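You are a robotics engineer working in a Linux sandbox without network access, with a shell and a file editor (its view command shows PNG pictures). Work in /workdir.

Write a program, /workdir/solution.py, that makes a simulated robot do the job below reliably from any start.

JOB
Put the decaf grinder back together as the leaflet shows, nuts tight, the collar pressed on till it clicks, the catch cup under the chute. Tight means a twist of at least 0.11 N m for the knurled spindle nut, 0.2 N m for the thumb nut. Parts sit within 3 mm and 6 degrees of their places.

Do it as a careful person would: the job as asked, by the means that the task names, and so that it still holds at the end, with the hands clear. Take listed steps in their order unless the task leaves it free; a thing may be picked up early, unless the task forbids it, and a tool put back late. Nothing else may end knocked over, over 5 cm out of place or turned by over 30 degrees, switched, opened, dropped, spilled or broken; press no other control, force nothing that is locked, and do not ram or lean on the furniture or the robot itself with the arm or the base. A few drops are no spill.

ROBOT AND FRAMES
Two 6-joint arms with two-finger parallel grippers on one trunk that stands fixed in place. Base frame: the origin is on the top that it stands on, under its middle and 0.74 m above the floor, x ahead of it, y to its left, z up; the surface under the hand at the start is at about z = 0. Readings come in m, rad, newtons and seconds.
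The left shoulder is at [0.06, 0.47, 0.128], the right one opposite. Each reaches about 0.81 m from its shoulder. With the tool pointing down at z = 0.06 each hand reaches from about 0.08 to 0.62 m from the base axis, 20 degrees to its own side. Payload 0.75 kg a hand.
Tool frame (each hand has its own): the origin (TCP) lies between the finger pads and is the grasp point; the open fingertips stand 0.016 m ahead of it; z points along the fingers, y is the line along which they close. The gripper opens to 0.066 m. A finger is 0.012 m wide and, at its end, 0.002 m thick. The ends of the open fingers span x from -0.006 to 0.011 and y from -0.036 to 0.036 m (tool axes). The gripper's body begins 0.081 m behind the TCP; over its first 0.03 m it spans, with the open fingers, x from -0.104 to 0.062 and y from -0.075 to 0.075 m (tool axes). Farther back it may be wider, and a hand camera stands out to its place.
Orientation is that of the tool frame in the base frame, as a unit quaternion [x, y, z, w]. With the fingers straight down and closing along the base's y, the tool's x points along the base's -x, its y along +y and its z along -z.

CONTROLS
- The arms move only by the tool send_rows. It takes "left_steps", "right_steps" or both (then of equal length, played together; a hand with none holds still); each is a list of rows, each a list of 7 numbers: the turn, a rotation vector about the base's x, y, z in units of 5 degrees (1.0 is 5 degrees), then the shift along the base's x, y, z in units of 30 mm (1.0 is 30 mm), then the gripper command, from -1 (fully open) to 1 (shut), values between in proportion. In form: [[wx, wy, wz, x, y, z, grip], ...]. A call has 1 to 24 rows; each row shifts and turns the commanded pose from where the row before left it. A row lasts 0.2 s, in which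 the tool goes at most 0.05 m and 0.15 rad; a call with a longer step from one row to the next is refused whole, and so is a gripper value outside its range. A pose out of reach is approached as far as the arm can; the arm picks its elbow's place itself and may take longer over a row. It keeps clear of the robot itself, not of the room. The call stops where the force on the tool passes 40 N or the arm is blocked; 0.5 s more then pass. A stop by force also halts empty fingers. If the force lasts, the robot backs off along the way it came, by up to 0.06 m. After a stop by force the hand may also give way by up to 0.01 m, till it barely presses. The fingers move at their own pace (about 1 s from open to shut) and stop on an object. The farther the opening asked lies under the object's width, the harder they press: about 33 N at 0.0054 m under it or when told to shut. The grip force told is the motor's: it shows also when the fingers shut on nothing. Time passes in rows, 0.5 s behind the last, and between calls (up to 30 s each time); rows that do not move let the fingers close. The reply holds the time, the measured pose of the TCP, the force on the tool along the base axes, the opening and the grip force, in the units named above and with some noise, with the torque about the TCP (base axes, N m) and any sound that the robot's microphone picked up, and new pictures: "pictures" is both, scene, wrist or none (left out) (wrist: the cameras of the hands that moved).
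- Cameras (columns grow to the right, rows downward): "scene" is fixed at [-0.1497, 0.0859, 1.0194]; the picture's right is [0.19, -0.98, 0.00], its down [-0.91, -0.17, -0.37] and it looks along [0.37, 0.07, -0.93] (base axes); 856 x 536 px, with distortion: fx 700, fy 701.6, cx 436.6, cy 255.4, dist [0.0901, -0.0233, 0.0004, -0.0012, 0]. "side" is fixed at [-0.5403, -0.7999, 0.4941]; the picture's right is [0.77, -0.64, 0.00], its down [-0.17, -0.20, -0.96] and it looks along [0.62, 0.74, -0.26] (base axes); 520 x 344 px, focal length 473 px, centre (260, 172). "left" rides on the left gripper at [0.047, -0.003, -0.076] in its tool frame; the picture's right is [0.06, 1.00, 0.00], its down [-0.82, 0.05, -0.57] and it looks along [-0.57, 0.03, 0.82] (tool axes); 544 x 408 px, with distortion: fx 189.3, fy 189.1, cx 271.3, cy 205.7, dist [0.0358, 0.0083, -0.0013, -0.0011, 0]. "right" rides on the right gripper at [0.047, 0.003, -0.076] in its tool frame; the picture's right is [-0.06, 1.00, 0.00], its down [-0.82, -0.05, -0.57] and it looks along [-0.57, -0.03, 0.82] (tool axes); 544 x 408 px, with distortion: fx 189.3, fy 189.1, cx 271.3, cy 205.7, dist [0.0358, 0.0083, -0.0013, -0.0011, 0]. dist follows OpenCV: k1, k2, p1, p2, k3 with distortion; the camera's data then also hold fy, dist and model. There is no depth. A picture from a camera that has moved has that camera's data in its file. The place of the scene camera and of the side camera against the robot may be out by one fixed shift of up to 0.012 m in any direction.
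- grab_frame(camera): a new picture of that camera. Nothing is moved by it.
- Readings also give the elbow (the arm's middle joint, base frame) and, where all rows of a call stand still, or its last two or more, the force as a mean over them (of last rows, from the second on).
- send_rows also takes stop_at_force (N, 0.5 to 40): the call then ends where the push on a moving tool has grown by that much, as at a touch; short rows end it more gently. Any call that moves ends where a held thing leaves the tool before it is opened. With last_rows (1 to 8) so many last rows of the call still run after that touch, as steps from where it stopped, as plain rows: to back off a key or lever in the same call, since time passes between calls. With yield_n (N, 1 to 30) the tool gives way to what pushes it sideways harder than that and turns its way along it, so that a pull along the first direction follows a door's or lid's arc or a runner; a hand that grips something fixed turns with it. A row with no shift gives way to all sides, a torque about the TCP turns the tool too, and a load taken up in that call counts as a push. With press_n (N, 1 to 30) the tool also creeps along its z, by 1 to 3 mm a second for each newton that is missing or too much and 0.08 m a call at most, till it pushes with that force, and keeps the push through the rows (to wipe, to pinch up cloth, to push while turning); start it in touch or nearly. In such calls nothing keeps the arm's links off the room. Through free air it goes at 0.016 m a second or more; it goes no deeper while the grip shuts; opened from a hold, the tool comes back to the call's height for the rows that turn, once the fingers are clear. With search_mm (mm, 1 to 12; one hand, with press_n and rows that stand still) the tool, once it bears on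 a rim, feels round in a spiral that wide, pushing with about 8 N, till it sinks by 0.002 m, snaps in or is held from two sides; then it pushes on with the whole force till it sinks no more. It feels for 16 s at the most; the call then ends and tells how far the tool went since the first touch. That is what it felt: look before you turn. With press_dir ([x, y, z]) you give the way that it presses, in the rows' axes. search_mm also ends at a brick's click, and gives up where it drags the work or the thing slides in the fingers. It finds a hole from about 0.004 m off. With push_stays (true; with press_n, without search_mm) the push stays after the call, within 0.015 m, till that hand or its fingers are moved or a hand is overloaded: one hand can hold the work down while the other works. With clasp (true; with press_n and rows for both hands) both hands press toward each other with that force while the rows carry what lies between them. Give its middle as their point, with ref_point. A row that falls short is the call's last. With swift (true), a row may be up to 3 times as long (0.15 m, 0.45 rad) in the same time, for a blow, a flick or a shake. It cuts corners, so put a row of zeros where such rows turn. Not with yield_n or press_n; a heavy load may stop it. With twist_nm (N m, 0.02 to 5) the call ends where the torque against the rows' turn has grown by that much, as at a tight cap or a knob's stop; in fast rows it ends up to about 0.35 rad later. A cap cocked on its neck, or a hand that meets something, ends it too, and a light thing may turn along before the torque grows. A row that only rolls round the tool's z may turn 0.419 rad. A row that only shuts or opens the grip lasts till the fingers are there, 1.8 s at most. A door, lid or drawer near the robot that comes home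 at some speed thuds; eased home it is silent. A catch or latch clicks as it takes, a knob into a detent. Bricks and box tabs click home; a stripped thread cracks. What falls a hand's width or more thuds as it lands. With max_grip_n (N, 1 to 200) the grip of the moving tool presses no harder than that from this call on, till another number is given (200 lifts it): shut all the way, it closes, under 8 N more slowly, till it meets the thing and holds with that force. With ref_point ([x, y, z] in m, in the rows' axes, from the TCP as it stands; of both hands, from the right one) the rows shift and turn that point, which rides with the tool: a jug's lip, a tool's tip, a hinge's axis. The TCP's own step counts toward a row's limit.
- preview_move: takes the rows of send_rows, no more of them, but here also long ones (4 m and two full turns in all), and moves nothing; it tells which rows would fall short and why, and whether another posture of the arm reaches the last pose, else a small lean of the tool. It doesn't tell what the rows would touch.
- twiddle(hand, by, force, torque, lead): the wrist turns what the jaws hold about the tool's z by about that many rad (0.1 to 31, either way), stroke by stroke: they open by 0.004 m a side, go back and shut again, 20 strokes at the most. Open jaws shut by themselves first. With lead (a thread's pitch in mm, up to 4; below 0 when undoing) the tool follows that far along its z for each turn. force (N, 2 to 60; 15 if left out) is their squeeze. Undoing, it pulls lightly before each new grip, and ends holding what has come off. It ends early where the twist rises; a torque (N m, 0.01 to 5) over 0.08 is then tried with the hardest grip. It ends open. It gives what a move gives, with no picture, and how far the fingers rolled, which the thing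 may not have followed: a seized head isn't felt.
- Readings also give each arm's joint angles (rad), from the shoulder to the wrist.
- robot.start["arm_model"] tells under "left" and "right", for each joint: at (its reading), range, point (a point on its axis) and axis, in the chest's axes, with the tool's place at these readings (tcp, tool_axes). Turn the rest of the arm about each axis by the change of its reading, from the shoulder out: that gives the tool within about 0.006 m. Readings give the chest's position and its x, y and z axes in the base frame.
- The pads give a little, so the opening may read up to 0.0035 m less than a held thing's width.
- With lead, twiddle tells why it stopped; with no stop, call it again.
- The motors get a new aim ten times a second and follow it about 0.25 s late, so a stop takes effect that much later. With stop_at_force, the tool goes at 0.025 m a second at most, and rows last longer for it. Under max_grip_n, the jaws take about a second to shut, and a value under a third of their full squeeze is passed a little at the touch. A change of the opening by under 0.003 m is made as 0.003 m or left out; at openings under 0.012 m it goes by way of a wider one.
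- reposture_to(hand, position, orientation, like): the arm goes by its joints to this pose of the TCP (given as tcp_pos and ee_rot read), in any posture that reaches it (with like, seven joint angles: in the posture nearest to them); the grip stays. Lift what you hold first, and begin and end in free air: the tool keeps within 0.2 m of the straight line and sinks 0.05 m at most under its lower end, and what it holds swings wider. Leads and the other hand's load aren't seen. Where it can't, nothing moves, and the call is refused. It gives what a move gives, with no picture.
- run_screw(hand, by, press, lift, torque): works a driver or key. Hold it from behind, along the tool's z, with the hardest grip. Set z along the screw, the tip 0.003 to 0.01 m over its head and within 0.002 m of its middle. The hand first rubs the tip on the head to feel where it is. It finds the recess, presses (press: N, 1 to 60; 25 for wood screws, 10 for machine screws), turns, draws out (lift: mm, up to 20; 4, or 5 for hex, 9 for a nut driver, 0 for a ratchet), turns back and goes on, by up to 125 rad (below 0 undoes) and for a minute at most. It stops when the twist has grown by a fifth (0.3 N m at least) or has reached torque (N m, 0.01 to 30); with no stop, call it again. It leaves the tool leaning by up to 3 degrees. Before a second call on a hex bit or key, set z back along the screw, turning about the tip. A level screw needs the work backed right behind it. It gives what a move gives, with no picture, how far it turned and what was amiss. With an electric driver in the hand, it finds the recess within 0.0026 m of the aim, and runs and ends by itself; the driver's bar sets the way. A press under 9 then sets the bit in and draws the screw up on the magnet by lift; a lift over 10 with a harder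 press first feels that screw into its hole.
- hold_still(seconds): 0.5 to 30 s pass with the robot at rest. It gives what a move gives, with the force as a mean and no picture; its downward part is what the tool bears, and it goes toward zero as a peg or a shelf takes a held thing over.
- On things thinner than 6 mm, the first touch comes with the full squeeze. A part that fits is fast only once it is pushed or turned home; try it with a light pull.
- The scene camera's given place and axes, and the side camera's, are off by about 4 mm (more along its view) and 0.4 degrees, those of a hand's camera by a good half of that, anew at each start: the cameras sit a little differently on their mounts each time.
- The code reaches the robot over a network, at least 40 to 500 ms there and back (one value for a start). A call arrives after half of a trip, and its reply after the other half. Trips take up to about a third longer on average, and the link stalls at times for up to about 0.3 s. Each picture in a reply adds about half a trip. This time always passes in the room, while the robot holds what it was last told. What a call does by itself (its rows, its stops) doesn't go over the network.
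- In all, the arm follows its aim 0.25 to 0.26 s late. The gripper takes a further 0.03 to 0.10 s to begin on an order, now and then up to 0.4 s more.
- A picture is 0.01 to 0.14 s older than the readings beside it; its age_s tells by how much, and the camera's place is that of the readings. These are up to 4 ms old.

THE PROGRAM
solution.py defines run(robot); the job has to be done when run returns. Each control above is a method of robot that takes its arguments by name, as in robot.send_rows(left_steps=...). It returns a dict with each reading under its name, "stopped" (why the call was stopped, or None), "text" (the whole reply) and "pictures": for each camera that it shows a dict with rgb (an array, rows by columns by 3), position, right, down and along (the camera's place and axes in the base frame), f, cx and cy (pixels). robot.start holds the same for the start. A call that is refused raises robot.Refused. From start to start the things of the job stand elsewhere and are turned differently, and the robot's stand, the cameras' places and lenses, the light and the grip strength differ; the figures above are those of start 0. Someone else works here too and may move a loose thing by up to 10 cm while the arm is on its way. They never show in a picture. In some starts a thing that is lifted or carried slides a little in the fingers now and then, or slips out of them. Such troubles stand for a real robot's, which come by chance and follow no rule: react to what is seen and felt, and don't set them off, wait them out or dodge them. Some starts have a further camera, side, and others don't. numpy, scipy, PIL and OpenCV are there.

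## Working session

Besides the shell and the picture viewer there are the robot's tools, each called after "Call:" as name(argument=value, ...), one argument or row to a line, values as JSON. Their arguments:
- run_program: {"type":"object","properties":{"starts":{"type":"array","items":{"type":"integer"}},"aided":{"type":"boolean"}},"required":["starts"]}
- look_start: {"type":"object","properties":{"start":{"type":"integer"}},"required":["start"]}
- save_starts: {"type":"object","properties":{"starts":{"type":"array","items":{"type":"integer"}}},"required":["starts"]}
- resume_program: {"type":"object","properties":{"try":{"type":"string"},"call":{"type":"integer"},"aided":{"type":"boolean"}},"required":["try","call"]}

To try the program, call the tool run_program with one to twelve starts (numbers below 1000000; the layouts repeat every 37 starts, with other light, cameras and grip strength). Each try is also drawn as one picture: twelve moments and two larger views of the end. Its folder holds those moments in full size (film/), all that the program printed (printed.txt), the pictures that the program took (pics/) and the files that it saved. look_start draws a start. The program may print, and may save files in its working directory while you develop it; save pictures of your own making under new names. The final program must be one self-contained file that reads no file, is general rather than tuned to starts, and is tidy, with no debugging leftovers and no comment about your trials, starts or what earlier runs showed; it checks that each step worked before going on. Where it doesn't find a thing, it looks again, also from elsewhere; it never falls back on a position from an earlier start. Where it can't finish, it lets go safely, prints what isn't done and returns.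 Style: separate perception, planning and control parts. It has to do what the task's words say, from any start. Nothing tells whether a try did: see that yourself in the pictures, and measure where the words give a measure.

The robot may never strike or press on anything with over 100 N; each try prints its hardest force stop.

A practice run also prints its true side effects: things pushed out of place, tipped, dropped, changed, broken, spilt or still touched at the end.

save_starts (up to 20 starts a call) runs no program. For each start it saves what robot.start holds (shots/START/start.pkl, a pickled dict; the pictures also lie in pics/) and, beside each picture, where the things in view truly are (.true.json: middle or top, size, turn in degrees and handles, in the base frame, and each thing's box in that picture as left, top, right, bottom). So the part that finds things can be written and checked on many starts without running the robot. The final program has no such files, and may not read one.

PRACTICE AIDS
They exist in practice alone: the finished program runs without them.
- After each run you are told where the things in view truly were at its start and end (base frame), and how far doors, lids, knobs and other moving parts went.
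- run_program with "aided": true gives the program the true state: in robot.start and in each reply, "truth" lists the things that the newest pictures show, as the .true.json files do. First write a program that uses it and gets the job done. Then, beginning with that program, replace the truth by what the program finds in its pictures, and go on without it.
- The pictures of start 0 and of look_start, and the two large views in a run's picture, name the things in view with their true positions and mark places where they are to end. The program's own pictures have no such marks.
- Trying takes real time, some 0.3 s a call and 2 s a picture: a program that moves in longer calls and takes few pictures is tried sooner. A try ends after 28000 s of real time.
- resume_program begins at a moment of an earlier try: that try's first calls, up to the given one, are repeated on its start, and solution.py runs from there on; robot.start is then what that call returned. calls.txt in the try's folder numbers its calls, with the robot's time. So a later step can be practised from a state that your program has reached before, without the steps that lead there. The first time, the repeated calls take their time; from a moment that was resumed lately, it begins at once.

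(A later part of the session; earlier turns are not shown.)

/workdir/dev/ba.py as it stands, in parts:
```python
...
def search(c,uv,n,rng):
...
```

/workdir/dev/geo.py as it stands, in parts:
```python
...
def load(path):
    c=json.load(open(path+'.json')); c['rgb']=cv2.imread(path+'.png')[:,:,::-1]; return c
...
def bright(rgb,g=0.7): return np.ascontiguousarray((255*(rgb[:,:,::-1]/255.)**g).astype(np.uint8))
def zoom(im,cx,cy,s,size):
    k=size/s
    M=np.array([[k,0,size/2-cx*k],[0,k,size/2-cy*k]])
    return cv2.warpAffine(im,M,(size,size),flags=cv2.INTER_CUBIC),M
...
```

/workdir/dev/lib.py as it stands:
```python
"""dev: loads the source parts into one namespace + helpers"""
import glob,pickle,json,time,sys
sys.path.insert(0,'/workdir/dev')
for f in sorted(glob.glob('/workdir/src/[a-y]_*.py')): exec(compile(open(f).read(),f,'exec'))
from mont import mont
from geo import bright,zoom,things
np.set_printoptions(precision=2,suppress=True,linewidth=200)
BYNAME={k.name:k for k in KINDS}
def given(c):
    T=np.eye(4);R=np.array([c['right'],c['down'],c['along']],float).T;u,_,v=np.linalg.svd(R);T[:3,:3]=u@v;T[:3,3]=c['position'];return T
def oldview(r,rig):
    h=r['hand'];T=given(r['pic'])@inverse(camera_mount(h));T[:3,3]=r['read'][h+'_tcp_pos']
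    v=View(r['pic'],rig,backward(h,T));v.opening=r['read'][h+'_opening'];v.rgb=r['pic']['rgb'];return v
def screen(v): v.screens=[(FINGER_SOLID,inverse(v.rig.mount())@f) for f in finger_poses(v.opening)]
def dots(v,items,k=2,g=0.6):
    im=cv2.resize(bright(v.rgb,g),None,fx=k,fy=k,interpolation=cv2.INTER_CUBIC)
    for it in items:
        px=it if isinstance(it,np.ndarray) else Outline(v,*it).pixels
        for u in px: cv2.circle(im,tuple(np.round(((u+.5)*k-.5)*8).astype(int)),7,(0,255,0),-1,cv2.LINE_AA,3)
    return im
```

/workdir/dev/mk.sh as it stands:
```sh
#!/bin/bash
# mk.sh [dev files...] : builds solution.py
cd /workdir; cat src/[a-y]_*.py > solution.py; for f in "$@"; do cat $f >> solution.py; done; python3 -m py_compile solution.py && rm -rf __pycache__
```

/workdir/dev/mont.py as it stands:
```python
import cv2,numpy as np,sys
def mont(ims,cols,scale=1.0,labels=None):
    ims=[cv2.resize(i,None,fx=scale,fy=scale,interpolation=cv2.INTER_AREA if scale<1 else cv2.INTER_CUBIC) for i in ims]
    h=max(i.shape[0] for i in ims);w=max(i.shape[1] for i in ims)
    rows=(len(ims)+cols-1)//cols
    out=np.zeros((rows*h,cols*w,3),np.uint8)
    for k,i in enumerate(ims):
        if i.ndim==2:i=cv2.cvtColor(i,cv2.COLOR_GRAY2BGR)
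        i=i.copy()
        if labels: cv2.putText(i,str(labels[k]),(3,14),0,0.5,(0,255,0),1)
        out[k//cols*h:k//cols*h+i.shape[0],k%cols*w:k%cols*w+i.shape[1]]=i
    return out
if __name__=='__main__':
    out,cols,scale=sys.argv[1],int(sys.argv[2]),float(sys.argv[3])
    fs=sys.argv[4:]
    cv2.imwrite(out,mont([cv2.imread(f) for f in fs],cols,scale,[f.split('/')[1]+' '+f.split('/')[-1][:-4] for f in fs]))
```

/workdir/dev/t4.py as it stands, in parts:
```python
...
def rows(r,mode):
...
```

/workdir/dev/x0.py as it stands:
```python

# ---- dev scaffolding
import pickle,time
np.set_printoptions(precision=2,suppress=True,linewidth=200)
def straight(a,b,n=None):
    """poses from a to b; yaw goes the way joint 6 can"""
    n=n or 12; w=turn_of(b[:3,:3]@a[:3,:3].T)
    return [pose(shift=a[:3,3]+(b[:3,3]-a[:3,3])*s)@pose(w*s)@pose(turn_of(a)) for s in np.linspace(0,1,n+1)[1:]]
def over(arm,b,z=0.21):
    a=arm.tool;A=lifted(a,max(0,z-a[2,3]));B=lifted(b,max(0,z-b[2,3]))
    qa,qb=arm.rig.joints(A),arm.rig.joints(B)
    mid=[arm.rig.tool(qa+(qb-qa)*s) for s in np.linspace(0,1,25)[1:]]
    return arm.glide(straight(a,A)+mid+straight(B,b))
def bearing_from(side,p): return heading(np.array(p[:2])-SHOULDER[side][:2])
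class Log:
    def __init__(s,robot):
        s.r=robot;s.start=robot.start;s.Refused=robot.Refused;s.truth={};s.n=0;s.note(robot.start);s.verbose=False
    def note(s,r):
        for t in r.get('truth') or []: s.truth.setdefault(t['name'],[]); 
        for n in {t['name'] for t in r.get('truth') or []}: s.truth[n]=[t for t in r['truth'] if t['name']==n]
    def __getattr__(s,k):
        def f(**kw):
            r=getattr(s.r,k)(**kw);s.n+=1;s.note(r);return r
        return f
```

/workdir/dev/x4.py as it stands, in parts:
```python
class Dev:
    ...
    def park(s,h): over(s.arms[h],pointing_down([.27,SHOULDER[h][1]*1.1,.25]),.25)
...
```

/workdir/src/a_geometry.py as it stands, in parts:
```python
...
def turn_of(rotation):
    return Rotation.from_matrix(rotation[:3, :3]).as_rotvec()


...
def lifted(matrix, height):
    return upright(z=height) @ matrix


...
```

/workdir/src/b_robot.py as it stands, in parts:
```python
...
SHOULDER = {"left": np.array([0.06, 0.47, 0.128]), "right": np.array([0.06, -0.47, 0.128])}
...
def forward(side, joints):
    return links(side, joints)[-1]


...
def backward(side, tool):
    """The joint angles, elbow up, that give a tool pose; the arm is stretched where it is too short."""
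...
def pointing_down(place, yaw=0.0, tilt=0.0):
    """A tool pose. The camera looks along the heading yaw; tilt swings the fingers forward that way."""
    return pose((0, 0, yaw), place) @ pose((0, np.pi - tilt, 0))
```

```bash
cd /workdir/dev; cat > show.py <<'E'
from lib import *
import re
run,pat=sys.argv[1:3];size=int(sys.argv[3]) if len(sys.argv)>3 else 130;px=int(sys.argv[4]) if len(sys.argv)>4 else 300
D=pickle.load(open(f'/workdir/runs/{run}/rec.pkl','rb'))['rec'];ims=[];L=[]
for i,r in enumerate(D):
    if re.search(pat,r['tag']): ims.append(zoom(bright(r['pic']['rgb'],.6),272,165 if size<400 else 204,size,px)[0]);L.append(f"{i} {r['tag']}")
cv2.imwrite('/workdir/dev/v/a.png',mont(ims,max(1,1600//px),1,L))
E
python3 show.py 011_start0 '^(open|held|over|seated|left) (b|s|c|r)' 110 280; ls ../runs/011_start0/film | head -20
```

```text
00_0s.png
01_26s.png
02_45s.png
03_65s.png
04_81s.png
05_98s.png
06_110s.png
07_132s.png
08_155s.png
09_182s.png
10_217s.png
11_254s.png
```

View /workdir/dev/v/a.png

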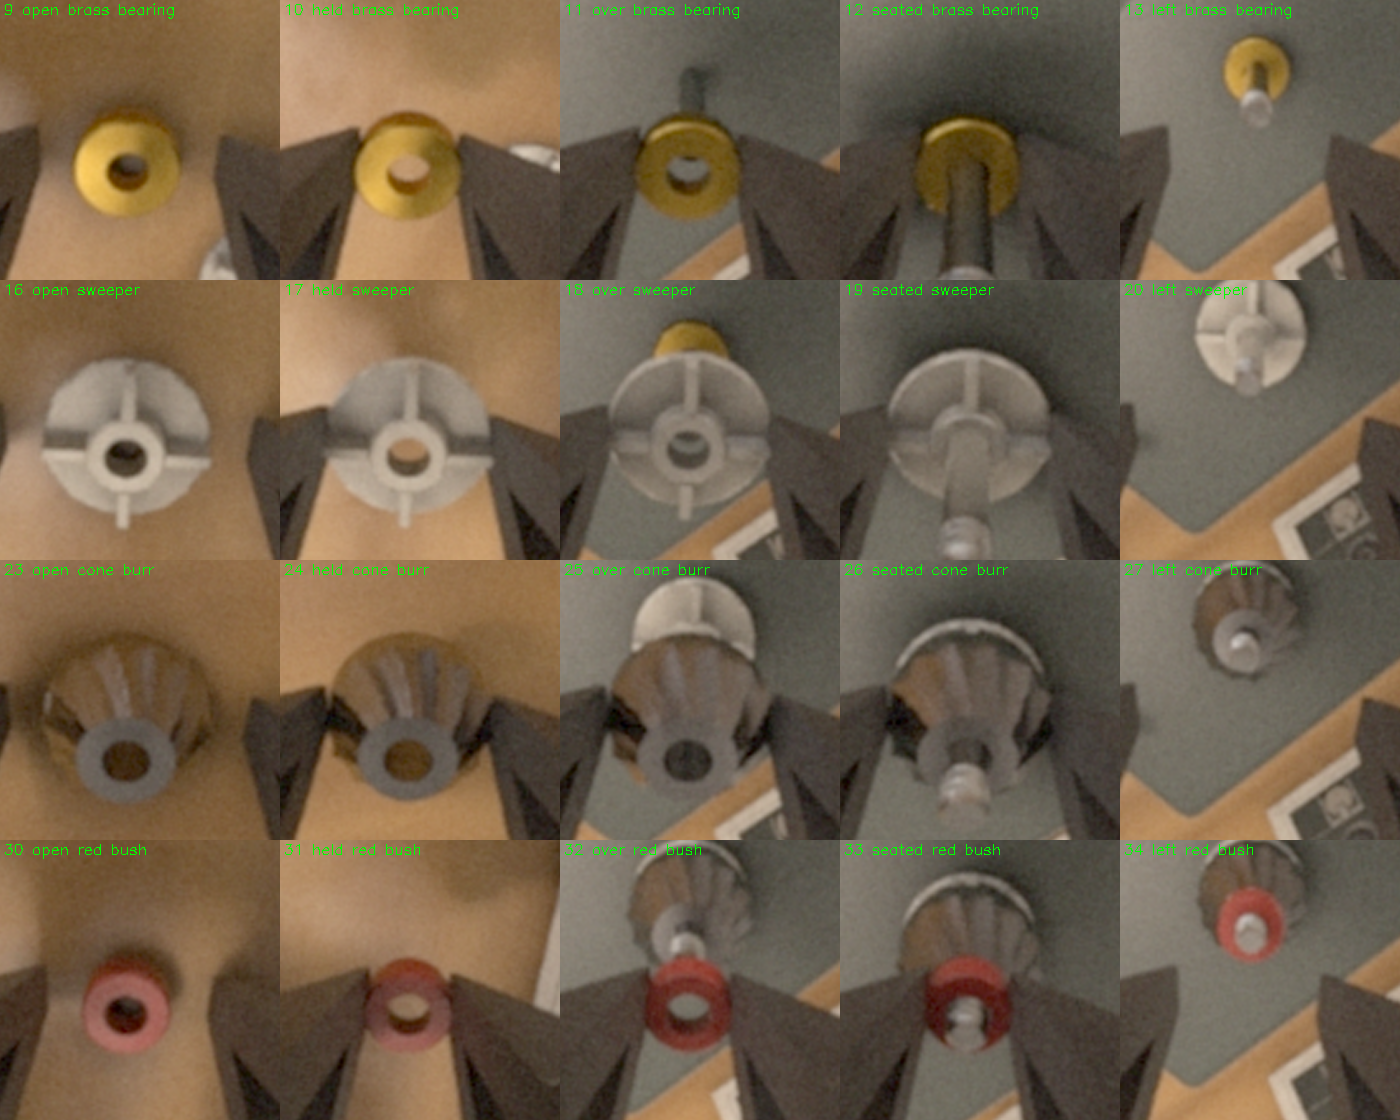

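View /workdir/runs/011_start0/film/09_182s.png

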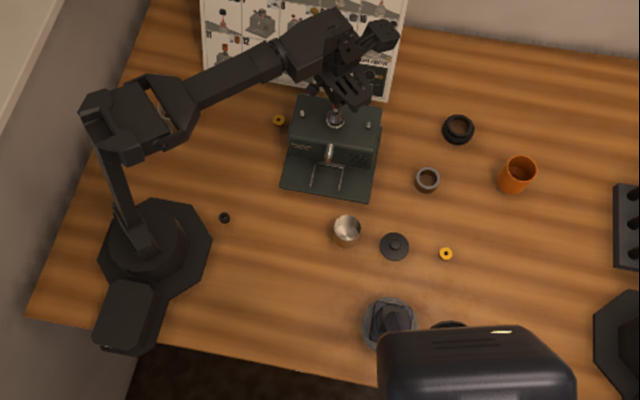

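```bash
cd /workdir; cat > dev/x6.py <<'E'
import re
def run(robot):
    d=Dev(robot);L=d.arms['left'];d.park('right')
    over(L,pointing_down([.25,.33,.2],-.6),.2)
    def pv(T):
        last=forward('left',L.aim);rows=[]
        for now in (lifted(T,.2-T[2,3]),T):
            rows.append([*map(float,np.r_[turn_of(now[:3,:3]@last[:3,:3].T)/np.radians(5),(now[:3,3]-last[:3,3])/.03]),-1.]);last=now
        return robot.preview_move(left_steps=rows)
    t0=time.time();seen=set()
    for r in(.12,.144,.17,.2):
      for yaw,tilt in((0,0),(1.57,0),(2.6,0),(0,-.2),(0,-.4),(0,.2)):
        T=pointing_down(SHOULDER['left']*[1,1,0]+[r*np.cos(-.9),r*np.sin(-.9),.018],-.9+yaw,tilt)
        x=pv(T);print(r,yaw,tilt,backward('left',T),x['text'][:260].replace('\n',' | '))
    print(x.keys(),time.time()-t0)
E
dev/mk.sh dev/x0.py dev/x4.py dev/x6.py
```

```text
(no output)
```

Call:
run_program(
  starts=[0],
  aided=true,
)

```text
start 0: the program ran to its end; ended at 10 s after 26 calls; force stops 0; side effects: none; picture: runs/012_start0/film.png
truly, at the start (base frame, m): grinder motor middle [0.324, 0.17, 0.078], turned -90.0 degrees; brass bearing middle [0.136, 0.265, 0.004], turned 5.0 degrees; sweeper middle [0.182, 0.249, 0.005], turned 85.0 degrees; cone burr middle [0.268, 0.407, 0.01], turned 144.0 degrees; red bush middle [0.441, 0.303, 0.005], turned -165.0 degrees; burr housing middle [0.357, 0.524, 0.017], turned -1.0 degrees; ring burr middle [0.306, -0.034, 0.014], turned -81.0 degrees; bean hopper middle [0.339, -0.202, 0.038], turned -71.0 degrees; knobbed lid middle [0.155, 0.011, 0.014], turned 133.0 degrees; catch cup middle [0.16, 0.108, 0.029], turned 67.0 degrees; knurled spindle nut middle [0.148, 0.356, 0.006], turned -105.0 degrees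; thumb nut middle [0.385, 0.299, 0.007], turned 158.0 degrees; thumb nut middle [0.16, -0.089, 0.007], turned 51.0 degrees; grind collar middle [0.437, -0.084, 0.015], turned -80.0 degrees; grinder leaflet middle [0.575, 0.284, 0.133], turned -90.0 degrees
truly, at the end (base frame, m): grinder motor middle [0.324, 0.17, 0.078], turned -90.0 degrees; brass bearing middle [0.136, 0.265, 0.004], turned 5.0 degrees; sweeper middle [0.182, 0.249, 0.005], turned 85.0 degrees; cone burr middle [0.268, 0.407, 0.01], turned 144.0 degrees; red bush middle [0.441, 0.303, 0.005], turned -165.0 degrees; burr housing middle [0.357, 0.524, 0.017], turned -1.0 degrees; ring burr middle [0.306, -0.034, 0.014], turned -81.0 degrees; bean hopper middle [0.339, -0.202, 0.038], turned -71.0 degrees; knobbed lid middle [0.155, 0.011, 0.014], turned 133.0 degrees; catch cup middle [0.16, 0.108, 0.029], turned 67.0 degrees; knurled spindle nut middle [0.148, 0.356, 0.006], turned -105.0 degrees; thumb nut middle [0.385, 0.299, 0.007], turned 158.0 degrees; thumb nut middle [0.16, -0.089, 0.007], turned 51.0 degrees; grind collar middle [0.437, -0.084, 0.015], turned -80.0 degrees; tap handle middle [0.285, -0.43, 0.07], turned 90.0 degrees; tap handle middle [0.225, -0.43, 0.07], turned 90.0 degrees
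row 2 (row 2: the arm would meet the robot's body; short by 0.078 m and 0.0 rad; no clear posture reaches the last pose from here)
0.144 0 0 [ 0.9  -0.44  2.77 -0.    0.81  0.  ] every row is in reach
0.144 1.57 0 [ 0.9  -0.44  2.77 -0.    0.81  1.57] left hand would fall short: row 2 (row 2: the arm would meet the robot's body; short by 0.081 m and 0.0 rad; no clear posture reaches the last pose from here)
0.144 2.6 0 [ 0.9  -0.44  2.77 -0.    0.81  2.6 ] left hand would fall short: row 2 (row 2: the arm would meet the robot's body; short by 0.027 m and 0.0 rad; no clear posture reaches the last pose from here; it does with the tool turned by [0.157, 0.209, 0.0] rad about the base axes)
0.144 0 -0.2 [ 0.9  -0.26  2.66  0.    0.95  0.  ] every row is in reach
0.144 0 -0.4 [ 0.9  -0.1   2.55  0.    1.09  0.  ] every row is in reach
0.144 0 0.2 [ 0.9  -0.62  2.89  0.    0.67 -0.  ] left hand would fall short: row 2 (row 2: the arm would meet the robot's body; short by 0.027 m and 0.0 rad; no clear posture reaches the last pose from here; it does with the tool turned by [0.035, 0.262, -0.035] rad about the base axes)
0.17 0 0 [ 0.9  -0.33  2.69 -0.    0.78  0.  ] every row is in reach
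0.17 1.57 0 [ 0.9  -0.33  2.69 -0.    0.78  1.57] left hand would fall short: row 2 (row 2: the arm would meet the robot's body; short by 0.037 m and 0.0 rad; no clear posture reaches the last pose from here; it does with the tool turned by [0.035, 0.262, 0.0] rad about the base axes)
0.17 2.6 0 [ 0.9  -0.33  2.69 -0.    0.78  2.6 ] every row is in reach
0.17 0 -0.2 [ 0.9  -0.18  2.57  0.    0.95  0.  ] every row is in reach
0.17 0 -0.4 [ 0.9  -0.02  2.46  0.    1.11 -0.  ] every row is in reach
0.17 0 0.2 [ 0.9  -0.48  2.82 -0.    0.61  0.  ] left hand would fall short: row 2 (row 2: the arm would meet the robot's body; short by 0.006 m and 0.0 rad; no clear posture reaches the last pose from here; it does with the tool turned by [0.035, 0.262, -0.035] rad about the base axes)
0.2 0 0 [ 0.9  -0.22  2.6  -0.    0.77  0.  ] every row is in reach
0.2 1.57 0 [ 0.9  -0.22  2.6  -0.    0.77  1.57] every row is in reach
0.2 2.6 0 [ 0.9  -0.22  2.6  -0.    0.77  2.6 ] every row is in reach
0.2 0 -0.2 [ 0.9  -0.09  2.47  0.    0.96  0.  ] every row is in reach
0.2 0 -0.4 [0.9  0.06 2.35 0.   1.14 0.  ] every row is in reach
0.2 0 0.2 [ 0.9  -0.35  2.73 -0.    0.56  0.  ] every row is in reach
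dict_keys(['stopped', 'text', 'every row is in reach', 'truth', 'pictures']) 2.888016700744629
```

```bash
cd /workdir; ls; ls src dev; wc -l src/*.py; cat src/a_geometry.py src/b_robot.py
```

```text
dev
pics
runs
shots
solution.py
src
start0
dev:
S.pkl
V.pkl
V2.pkl
ba.py
d4.pkl
e1.py
e2.py
e3.py
e4.py
e5.py
geo.py
kin.py
lib.py
mk.sh
mont.py
sba.py
show.py
t1.py
t10.py
t11.py
t12.py
t13.py
t14.py
t15.py
t16.py
t17.py
t2.py
t3.py
t4.py
t5.py
t6.py
t7.py
t8.py
t9.py
v
x0.py
x1.py
x2.py
x3.py
x4.py
x5.py
x6.py
xlib.py

src:
a_geometry.py
b_robot.py
c_grinder.py
d_fit.py
e_survey.py
m_arm.py
  107 src/a_geometry.py
   75 src/b_robot.py
  146 src/c_grinder.py
  157 src/d_fit.py
  134 src/e_survey.py
  150 src/m_arm.py
  769 total
"""Put the decaf grinder back together as its leaflet shows.

The file has six parts: geometry, the models of robot and grinder, perception, planning, control, and the job.
Lengths are in metres and poses are 4 x 4 matrices. A twist is a turn (rotation vector) followed by a shift.
"""
from dataclasses import dataclass
from itertools import product

import cv2
import numpy as np
from scipy.optimize import linear_sum_assignment
from scipy.spatial import ConvexHull
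from scipy.spatial.transform import Rotation

MM = 0.001


# ======================================================================================================================
# Geometry
# ======================================================================================================================

def pose(turn=(0, 0, 0), shift=(0, 0, 0)):
    matrix = np.eye(4)
    matrix[:3, :3] = cv2.Rodrigues(np.array(turn, float))[0]
    matrix[:3, 3] = shift
    return matrix


def upright(x=0.0, y=0.0, z=0.0, yaw=0.0):
    return pose((0, 0, yaw), (x, y, z))


def twisted(twist):
    return pose(twist[:3], twist[3:])


def inverse(matrix):
    result = np.eye(4)
    result[:3, :3] = matrix[:3, :3].T
    result[:3, 3] = -matrix[:3, :3].T @ matrix[:3, 3]
    return result


def carry(matrix, points):
    return np.asarray(points, float) @ matrix[:3, :3].T + matrix[:3, 3]


def turn_of(rotation):
    return Rotation.from_matrix(rotation[:3, :3]).as_rotvec()


def twist_between(first, second):
    """The twist, in the axes of the first pose, that leads to the second."""
    step = inverse(first) @ second
    return np.r_[turn_of(step), step[:3, 3]]


def adjoint(matrix):
    """Maps small twists in the axes of a pose to twists in the axes of its parent."""
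    result = np.zeros((6, 6))
    result[:3, :3] = result[3:, 3:] = matrix[:3, :3]
    result[3:, :3] = np.cross(matrix[:3, 3], matrix[:3, :3].T).T
    return result


def lifted(matrix, height):
    return upright(z=height) @ matrix


def heading(vector):
    return np.arctan2(vector[1], vector[0])


def wrapped(angle, period=2 * np.pi):
    return (angle + period / 2) % period - period / 2


def gap(first, second):
    """Distance between two places, seen from above."""
    return np.hypot(first[0] - second[0], first[1] - second[1])


def circle(radius, z=0.0, count=12, centre=(0.0, 0.0)):
    angles = np.arange(count) * 2 * np.pi / count
    return np.c_[centre[0] + radius * np.cos(angles), centre[1] + radius * np.sin(angles), np.full(count, z)]


def corners(low, high):
    return np.array(list(product(*zip(low, high))), float)


class Solid:
    """A convex body, given by its corners."""

    def __init__(self, points, margin=0.0):
        self.points = np.asarray(points, float)
        planes = np.unique(ConvexHull(self.points).equations.round(7), axis=0)
        self.normals, self.offsets = planes[:, :3], planes[:, 3] - margin

    def hides(self, eye, points):
        """Which of the points the eye cannot see past this body."""
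        start = self.normals @ eye + self.offsets
        slope = (points - eye) @ self.normals.T
        crossing = -start / np.where(np.abs(slope) < 1e-12, 1e-12, slope)
        enters = np.where(slope < 0, crossing, 0).max(axis=1)
        leaves = np.where(slope >= 0, crossing, 1).min(axis=1)
        return enters < np.minimum(leaves, 1) - 1e-3


# ======================================================================================================================
# Model of the robot
# ======================================================================================================================

SIDES = ("left", "right")
MIRROR = {"left": -1.0, "right": 1.0}
SHOULDER = {"left": np.array([0.06, 0.47, 0.128]), "right": np.array([0.06, -0.47, 0.128])}
UPPER_ARM, FOREARM, HAND = np.array([0.05955, 0.0, 0.3]), 0.3, 0.1997
JOINTS_LOW = np.array([-2.9, -1.6, 0.42, -2.6, 0.25, -2.95])
JOINTS_HIGH = np.array([2.9, 1.16, 2.7, 2.6, 2.14, 2.95])
FULL_OPENING = 0.066
FINGERTIP = 16.3 * MM
FINGER = np.array([[8.68, 0.15, 16.35], [-1.75, 0.13, 16.34], [19.82, 24.1, -38.91], [-25.17, 6.2, -53.72],
                   [-1.7, 2.0, 16.3], [8.7, 2.0, 16.3], [-27.0, 28.0, -54.0], [21.0, 42.0, -60.0],
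                   [-28.0, 42.0, -78.0], [21.0, 42.0, -78.0], [-28.0, 8.0, -78.0], [10.0, 12.0, -78.0]]) * MM
FINGER_SOLID = Solid(FINGER, margin=1.2 * MM)


def camera_mount(side):
    """Where a hand's camera is meant to sit in the tool frame."""
    roll = np.radians(90 + 3.46 * MIRROR[side])
    return pose((0, 0, roll), (47.0 * MM, 2.82 * MM * MIRROR[side], -76.0 * MM)) @ pose((np.radians(-35.13), 0, 0))


def finger_poses(opening):
    """The frames of both fingers in the tool frame; the second is mirrored."""
    return [np.diag([1.0, sign, 1.0, 1.0]) @ upright(y=opening / 2) for sign in (1, -1)]


def links(side, joints):
    """The frame of each joint of an arm, and last the tool's."""
    mirror = MIRROR[side]
    steps = [((0, 0, mirror * joints[0]), SHOULDER[side]), ((0, joints[1], 0), (0, 0, 0)),
             ((0, joints[2], 0), UPPER_ARM), ((0, 0, mirror * joints[3]), (0, 0, FOREARM)),
             ((0, joints[4], 0), (0, 0, 0)), ((0, 0, mirror * joints[5]), (0, 0, 0)), ((0, 0, 0), (0, 0, HAND))]
    frames = [np.eye(4)]
    for turn, shift in steps:
        frames.append(frames[-1] @ pose(turn, shift))
    return frames[1:]


def forward(side, joints):
    return links(side, joints)[-1]


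def joint_twists(side, joints):
    """The tool's pose, and the twist in its own axes that each joint gives it."""
    *frames, tool = links(side, joints)
    axes = np.array([frame[:3, 1] if k in (1, 2, 4) else MIRROR[side] * frame[:3, 2] for k, frame in enumerate(frames)])
    shifts = np.cross(axes, [tool[:3, 3] - frame[:3, 3] for frame in frames])
    return tool, np.vstack([(axes @ tool[:3, :3]).T, (shifts @ tool[:3, :3]).T])


def backward(side, tool):
    """The joint angles, elbow up, that give a tool pose; the arm is stretched where it is too short."""
    wrist = tool[:3, 3] - HAND * tool[:3, 2] - SHOULDER[side]
    upper, kink = np.linalg.norm(UPPER_ARM), np.arctan2(UPPER_ARM[0], UPPER_ARM[2])
    bend = np.arccos(np.clip((wrist @ wrist - upper ** 2 - FOREARM ** 2) / (2 * upper * FOREARM), -1, 1))
    lean = np.arctan2(np.hypot(*wrist[:2]), wrist[2]) - np.arctan2(FOREARM * np.sin(bend), upper + FOREARM * np.cos(bend))
    hand = (pose((0, 0, heading(wrist))) @ pose((0, lean + bend, 0)))[:3, :3].T @ tool[:3, :3]
    mirror = MIRROR[side]
    return np.array([mirror * heading(wrist), lean - kink, bend + kink, mirror * np.arctan2(hand[1, 2], hand[0, 2]),
                     np.arccos(np.clip(hand[2, 2], -1, 1)), mirror * np.arctan2(hand[2, 1], -hand[2, 0])])


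def joint_room(joints):
    """How far the nearest joint is from the end of its useful range."""
    return min((joints - JOINTS_LOW).min(), (JOINTS_HIGH - joints).min())


def pointing_down(place, yaw=0.0, tilt=0.0):
    """A tool pose. The camera looks along the heading yaw; tilt swings the fingers forward that way."""
    return pose((0, 0, yaw), place) @ pose((0, np.pi - tilt, 0))
```

```bash
cd /workdir; cat src/c_grinder.py src/d_fit.py
```

```text
# ======================================================================================================================
# Model of the grinder
# ======================================================================================================================

def rim(radius, z, centre=(0.0, 0.0)):
    """Points and tangents of a level circle; a negative radius gives the edge of a hole."""
    points = circle(abs(radius), z, int(np.clip(abs(radius) / (0.35 * MM), 16, 56)), centre)
    tangents = np.cross([0, 0, 1], points - [*centre, z]) / radius
    return points, tangents


def line(start, end, count):
    start, end = np.array(start, float), np.array(end, float)
    points = start + ((np.arange(count) + 0.5) / count)[:, None] * (end - start)
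    return points, np.tile((end - start) / np.linalg.norm(end - start), (count, 1))


def strip(start, end, width, count):
    """Both long edges of a level strip."""
    start, end = np.array(start, float), np.array(end, float)
    across = np.cross(end - start, [0, 0, 1]) * width / 2 / np.linalg.norm(end - start)
    return joined([line(start + across, end + across, count), line(end - across, start - across, count)])


def joined(edges):
    return tuple(np.concatenate(column) for column in zip(*edges))


def chosen(edges, keep):
    return edges[0][keep], edges[1][keep]


def box_outline(low, high, rounding, eye, axes):
    """Those edges of a rounded box, along the given axes, that stand against the background for this eye."""
    low, high = np.array(low) + rounding, np.array(high) - rounding
    edges = [(np.zeros((0, 3)), np.zeros((0, 3)))]
    for axis, first, second in product(axes, (-1, 1), (-1, 1)):
        across, signs = [(axis + 1) % 3, (axis + 2) % 3], np.array([first, second])
        start = low.copy()
        start[across] = np.where(signs > 0, high[across], low[across])
        toward = (eye - start)[across] * signs
        options = wrapped(heading(toward) + np.array([-1, 1]) * np.arccos(min(1, rounding / np.hypot(*toward))))
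        angle = options[np.abs(options - np.pi / 4).argmin()]
        if 0.1 < angle < np.pi / 2 - 0.1:
            outward = np.zeros(3)
            outward[across] = signs * [np.cos(angle), np.sin(angle)]
            ends = [start + rounding * outward, start + rounding * outward + np.eye(3)[axis] * (high - low)[axis]]
            order = 1 if np.cross(ends[1] - ends[0], eye - start) @ outward > 0 else -1
            edges.append(line(*ends[::order], max(4, int((high - low)[axis] / (8 * MM)))))
    return joined(edges)


class Motor:
    """The motor in its own frame: the origin lies under the middle of the plate, and the chute points along -y."""
    plate = np.array([[-94.75, -90.55, 0.0], [94.75, 90.55, 12.3]]) * MM
    body = np.array([[-87.4, -18.5, 0.0], [87.4, 85.5, 99.2]]) * MM
    plate_rounding, body_rounding = 5.9 * MM, 8.5 * MM
    spindle = np.array([0.0, 31.0, 153.5]) * MM
    stud = np.array([66.0, 31.0, 118.7]) * MM
    spindle_tip, stud_tip = 3.2 * MM, 3.1 * MM
    rail_end = np.array([29.4, -73.0, 18.5]) * MM
    rail_width = 3.65 * MM
    cup_stop = -24.0 * MM
    chute = np.array([[-10.0, -60.0, 72.0], [10.0, -18.0, 100.0]]) * MM
    blocks = [Solid(corners(*body), 2 * MM), Solid(corners(*chute), 2 * MM)]

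    def __init__(self):
        self.bare_posts = [self.spindle, self.stud, self.stud * [-1, 1, 1]]

    def edges(self, eye):
        rails = [strip(end, [end[0], self.cup_stop - 3 * MM, end[2]], self.rail_width, 8)
                 for end in (self.rail_end, self.rail_end * [-1, 1, 1])]
        low = joined([box_outline(*self.plate, self.plate_rounding, eye, (0, 1)), *rails])
        edges = [chosen(low, ~np.any([block.hides(eye, low[0]) for block in self.blocks], axis=0))]
        body = box_outline(*self.body, self.body_rounding, eye, (0, 1, 2))
        behind = body[0] + (body[0] - eye) * ((body[0][:, 2] - self.plate[1, 2]) / (eye[2] - body[0][:, 2]))[:, None]
        edges.append(chosen(body, (np.abs(behind[:, :2]) > self.plate[1, :2] + 4 * MM).any(axis=1)))
        for post in self.bare_posts:
            tip = rim(self.stud_tip if post[0] else self.spindle_tip, post[2], post[:2])
            edges.append(chosen(tip, (tip[0] - post) @ (eye - post) < 0.06 * self.stud_tip * np.linalg.norm(eye - post)))
        return joined(edges)


class Fingers:
    """The edges of both fingers that the hand's own camera sees against the room."""

    def __init__(self, opening):
        tip, heel, front, back = FINGER[:4]
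        one = joined([line(tip + 0.03 * (front - tip), tip + 0.7 * (front - tip), 16),
                      line(heel + 0.15 * (tip - heel), heel + 0.85 * (tip - heel), 6),
                      line(heel + 0.8 * (back - heel), heel + 0.03 * (back - heel), 16)])
        self.outline = joined([(carry(frame, one[0]), one[1] @ frame[:3, :3] * frame[1, 1])
                               for frame in finger_poses(opening)])

    def edges(self, _eye):
        return self.outline


@dataclass(eq=False)
class Kind:
    """A kind of loose part, standing upright on its own origin. Lengths are given in millimetres."""
    name: str
    radius: float
    height: float
    rims: tuple
    width: float
    tip: float

    def __post_init__(self):
        for field in ("radius", "height", "width", "tip"):
            setattr(self, field, getattr(self, field) * MM)
        self.outline = joined([rim(radius * MM, z * MM) for radius, z in self.rims])
        self.solid = Solid(np.r_[circle(self.radius), circle(self.radius, self.height)], 1.5 * MM)

    def edges(self, _eye):
        return self.outline


class Housing(Kind):
    def edges(self, eye):
        ears = joined([edge for sign in (-1, 1) for edge in (
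            rim(-4.2 * MM, 8.2 * MM, (sign * Motor.stud[0], 0)),
            strip((sign * 33 * MM, 0, 8.2 * MM), (sign * 54 * MM, 0, 8.2 * MM), 20 * MM, 6))])
        return joined([self.outline, chosen(ears, ~self.solid.hides(eye, ears[0]))])


class Sweeper(Kind):
    def edges(self, eye):
        return joined([self.outline, *[strip(end * [0.5, 0.5, 1], end, 2 * MM, 6) for end in circle(17 * MM, 8.5 * MM, 4)]])


BEARING = Kind("brass bearing", 10.5, 8, ((10.45, 8), (-4.16, 8)), 21, 1.5)
SWEEPER = Sweeper("sweeper", 17.4, 9, ((17.4, 2.7), (-4.1, 9)), 35, 1.0)
CONE = Kind("cone burr", 17.3, 20, ((8.94, 20), (-4.19, 20)), 34, 1.0)
BUSH = Kind("red bush", 8.8, 9, ((8.76, 9), (-4.11, 9)), 17.6, 1.5)
SPINDLE_NUT = Kind("knurled spindle nut", 10.3, 12, ((10.26, 12), (-3.98, 12)), 20.5, 2.5)
HOUSING = Housing("burr housing", 28.9, 34, ((28.89, 34), (-24.93, 34)), 57.5, 16)
THUMB_NUT = Kind("thumb nut", 12.7, 14, ((12.6, 14), (-3.84, 14)), 25.3, 3.5)
RING = Kind("ring burr", 24.2, 28, ((24.12, 28), (-18.22, 28)), 48.3, 18)
COLLAR = Kind("grind collar", 32.4, 30, ((32.32, 19.4), (26.5, 30), (-20.18, 30)), 53, 21)
HOPPER = Kind("bean hopper", 29, 75, ((28.98, 75), (-26.15, 75)), 58, 55)
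LID = Kind("knobbed lid", 28.8, 28, ((28.76, 10.56),), 20, 14)
CUP = Kind("catch cup", 26, 58, ((24.7, 58),), 52, 35)
KINDS = (BEARING, SWEEPER, CONE, BUSH, SPINDLE_NUT, HOUSING, THUMB_NUT, RING, COLLAR, HOPPER, LID, CUP)


# ======================================================================================================================
# Perception: pictures, and models fitted to their edges
# ======================================================================================================================

def sample(image, pixels):
    flat = pixels.reshape(len(pixels), -1, 2).astype(np.float32)
    values = cv2.remap(image, flat, None, cv2.INTER_LINEAR, borderMode=cv2.BORDER_REPLICATE)
    return values.reshape(pixels.shape[:-1] + image.shape[2:])


def given_pose(picture):
    axes = np.array([picture["right"], picture["down"], picture["along"]], float).T
    return pose(turn_of(axes), picture["position"])


class View:
    """One picture. Points are given in the camera's frame: right, down and along."""

    def __init__(self, picture, rig, posture):
        self.rig, self.posture = rig, posture
        self.image = cv2.GaussianBlur(np.asarray(picture["rgb"], np.float32), (0, 0), 0.6)
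        self.focal = np.array([picture["f"], picture.get("fy", picture["f"])])
        self.centre = np.array([picture["cx"], picture["cy"]])
        self.distortion = picture.get("dist", (0.0,) * 5)
        self.size = np.array(self.image.shape[1::-1])
        self.screens = []
        self._grain = {}

    @property
    def camera(self):
        return self.rig.camera(self.posture)[0]

    def project(self, points):
        depth = np.maximum(points[..., 2], 1e-3)
        x, y = np.clip(points[..., 0] / depth, -3, 3), np.clip(points[..., 1] / depth, -3, 3)
        k1, k2, p1, p2, k3 = self.distortion
        square = x * x + y * y
        radial = 1 + square * (k1 + square * (k2 + square * k3))
        return self.centre + self.focal * np.stack([x * radial + 2 * p1 * x * y + p2 * (square + 2 * x * x),
                                                    y * radial + p1 * (square + 2 * y * y) + 2 * p2 * x * y], axis=-1)

    def frames(self, pixels, border=4):
        return ((pixels > border) & (pixels < self.size - 1 - border)).all(axis=-1)

    def shows(self, points):
        """Which points lie in the picture and behind none of its screens (solids, with their poses)."""
        shown = self.frames(self.project(points)) & (points[:, 2] > 0.02)
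        for solid, place in self.screens:
            local = inverse(place)
            shown &= ~solid.hides(local[:3, 3], carry(local, points))
        return shown

    def grain(self, blur):
        """The direction of the edges round each pixel, as a vector at the doubled angle."""
        if not self._grain:
            right, down = (cv2.Sobel(self.image, cv2.CV_32F, k, 1 - k, scale=1 / 8) for k in (1, 0))
            xx, yy, xy = (right * right).sum(2), (down * down).sum(2), (right * down).sum(2)
            strength = np.sqrt(xx + yy) + 1e-3
            self._grain[0] = np.dstack([xx - yy, 2 * xy]) / (strength * (strength + 14))[..., None]
        if blur not in self._grain:
            self._grain[blur] = cv2.GaussianBlur(self._grain[0], (0, 0), blur)
        return self._grain[blur]

    def nearest_edges(self, pixels, normals, reach):
        """The offset along each normal to the strongest edge near by, and a weight for it."""
        steps = np.arange(-reach - 1, reach + 1.01, 0.25)
        lines = pixels[:, None] + steps[None, :, None] * normals[:, None]
        along = normals[:, None, ::-1] * [-0.7, 0.7]
        profile = sum(sample(self.image, lines + k * along) for k in (-1, 0, 1)) / 3
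        contrast, steps = np.linalg.norm(profile[:, 6:] - profile[:, :-6], axis=2), steps[3:-3]
        peaks = np.zeros_like(contrast)
        peaks[:, 1:-1] = (contrast[:, 1:-1] >= contrast[:, 2:]) & (contrast[:, 1:-1] > contrast[:, :-2])
        best = (contrast * peaks * np.exp(-0.5 * (steps / reach) ** 2)).argmax(axis=1).clip(1, len(steps) - 2)
        rows = np.arange(len(best))
        before, top, after = (contrast[rows, best + k] for k in (-1, 0, 1))
        offsets = steps[best] + 0.25 * np.clip(0.5 * (before - after) / np.minimum(before - 2 * top + after, -1e-6), -1, 1)
        return offsets, np.clip((top - 4) / 14, 0, 1) * peaks[rows, best]


class Outline:
    """The visible edge points of a shape at a pose in a view, and how a twist of the shape moves their pixels."""

    def __init__(self, view, shape, place):
        points, tangents = shape.edges(inverse(place)[:3, 3])
        shown = view.shows(carry(place, points))
        self.share = shown.mean()
        self.points, tangents = points[shown], tangents[shown]
        self.pixels = view.project(carry(place, self.points))
        slopes = np.stack([view.project(carry(place, self.points + 1e-5 * axis)) - self.pixels for axis in np.eye(3)], 2) / 1e-5
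        along = np.einsum("nij,nj->ni", slopes, tangents)
        self.normals = along[:, ::-1] * [-1, 1] / np.linalg.norm(along, axis=1, keepdims=True)
        self.motion = np.concatenate([np.cross(self.points[:, None], slopes), slopes], axis=2)
        self.outward_motion = np.einsum("ni,nij->nj", self.normals, self.motion)

    def support(self, view, twists, blur):
        """How well the picture's edges run along the outline after each of the twists."""
        pixels = self.pixels + (twists @ self.motion.reshape(-1, 6).T).reshape(len(twists), -1, 2)
        doubled = np.c_[self.normals[:, 0] ** 2 - self.normals[:, 1] ** 2, 2 * self.normals.prod(axis=1)]
        return sample(view.grain(blur), pixels).reshape(len(twists), -1) @ doubled.ravel() / len(doubled)


@dataclass
class Fit:
    """A shape's pose in the camera's frame, with what the edges alone tell about twists from there."""
    place: np.ndarray
    quality: float = 0.0
    share: float = 0.0
    information: np.ndarray = None
    pull: np.ndarray = None


def rough_fit(view, shape, guess, root):
    """Searches, on ever finer grids, those directions of doubt that move the outline by more than a pixel."""
    place, span = guess, None
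    while True:
        outline = Outline(view, shape, place)
        if len(outline.points) < 12:
            return place
        if span is None:
            _, sizes, ways = np.linalg.svd(outline.outward_motion @ root / np.sqrt(len(outline.points)), full_matrices=False)
            span, ways = 3.2 * sizes, ways @ root.T / np.maximum(sizes, 1e-6)[:, None]
        step = 0.7
        while np.prod(2 * np.floor(span / step) + 1) > 6000:
            step *= 1.1
        grid = np.array(list(product(*[np.arange(-count, count + 1) * step for count in np.floor(span / step)])))
        place = place @ twisted(grid[outline.support(view, grid @ ways, round(0.8 * step, 1)).argmax()] @ ways)
        if step < 0.9:
            return place
        span = np.minimum(span, 1.8 * step)


def fit_shape(view, shape, guess, doubt):
    """Fits a shape's edges, from a guess of its pose and the covariance of a twist from that guess."""
    place = rough_fit(view, shape, guess, np.linalg.cholesky(doubt))
    prior = np.zeros((7, 7))
    prior[:6, :6], prior[6, 6] = np.linalg.inv(doubt), 0.15 ** -2
    swell = 0.0
    for reach in (3.0, 2.0, 1.5, 1.5):
        outline = Outline(view, shape, place)
        if len(outline.points) < 12:
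            return Fit(guess)
        offsets, trust = view.nearest_edges(outline.pixels, outline.normals, reach)
        slopes = np.c_[outline.outward_motion, np.ones(len(offsets))]
        so_far, step = np.r_[twist_between(guess, place), 0.0], np.r_[np.zeros(6), swell]
        for _ in range(4):
            misses = offsets - slopes @ step
            weights = trust / (1 + (4 * misses / reach) ** 2) / (0.2 * reach) ** 2
            normal = slopes.T @ (slopes * weights[:, None])
            step = np.linalg.solve(normal + prior, slopes.T @ (weights * offsets) - prior @ so_far)
        place, swell = place @ twisted(step[:6]), step[6]
    misses = offsets - slopes @ step
    pull = slopes.T @ (weights * misses) - prior[6] * swell
    shared = normal[:6, 6] / (normal[6, 6] + prior[6, 6])
    return Fit(place, np.mean(trust * (np.abs(misses) < 0.7)), outline.share,
               normal[:6, :6] - np.outer(shared, normal[6, :6]), pull[:6] - shared * pull[6])
```

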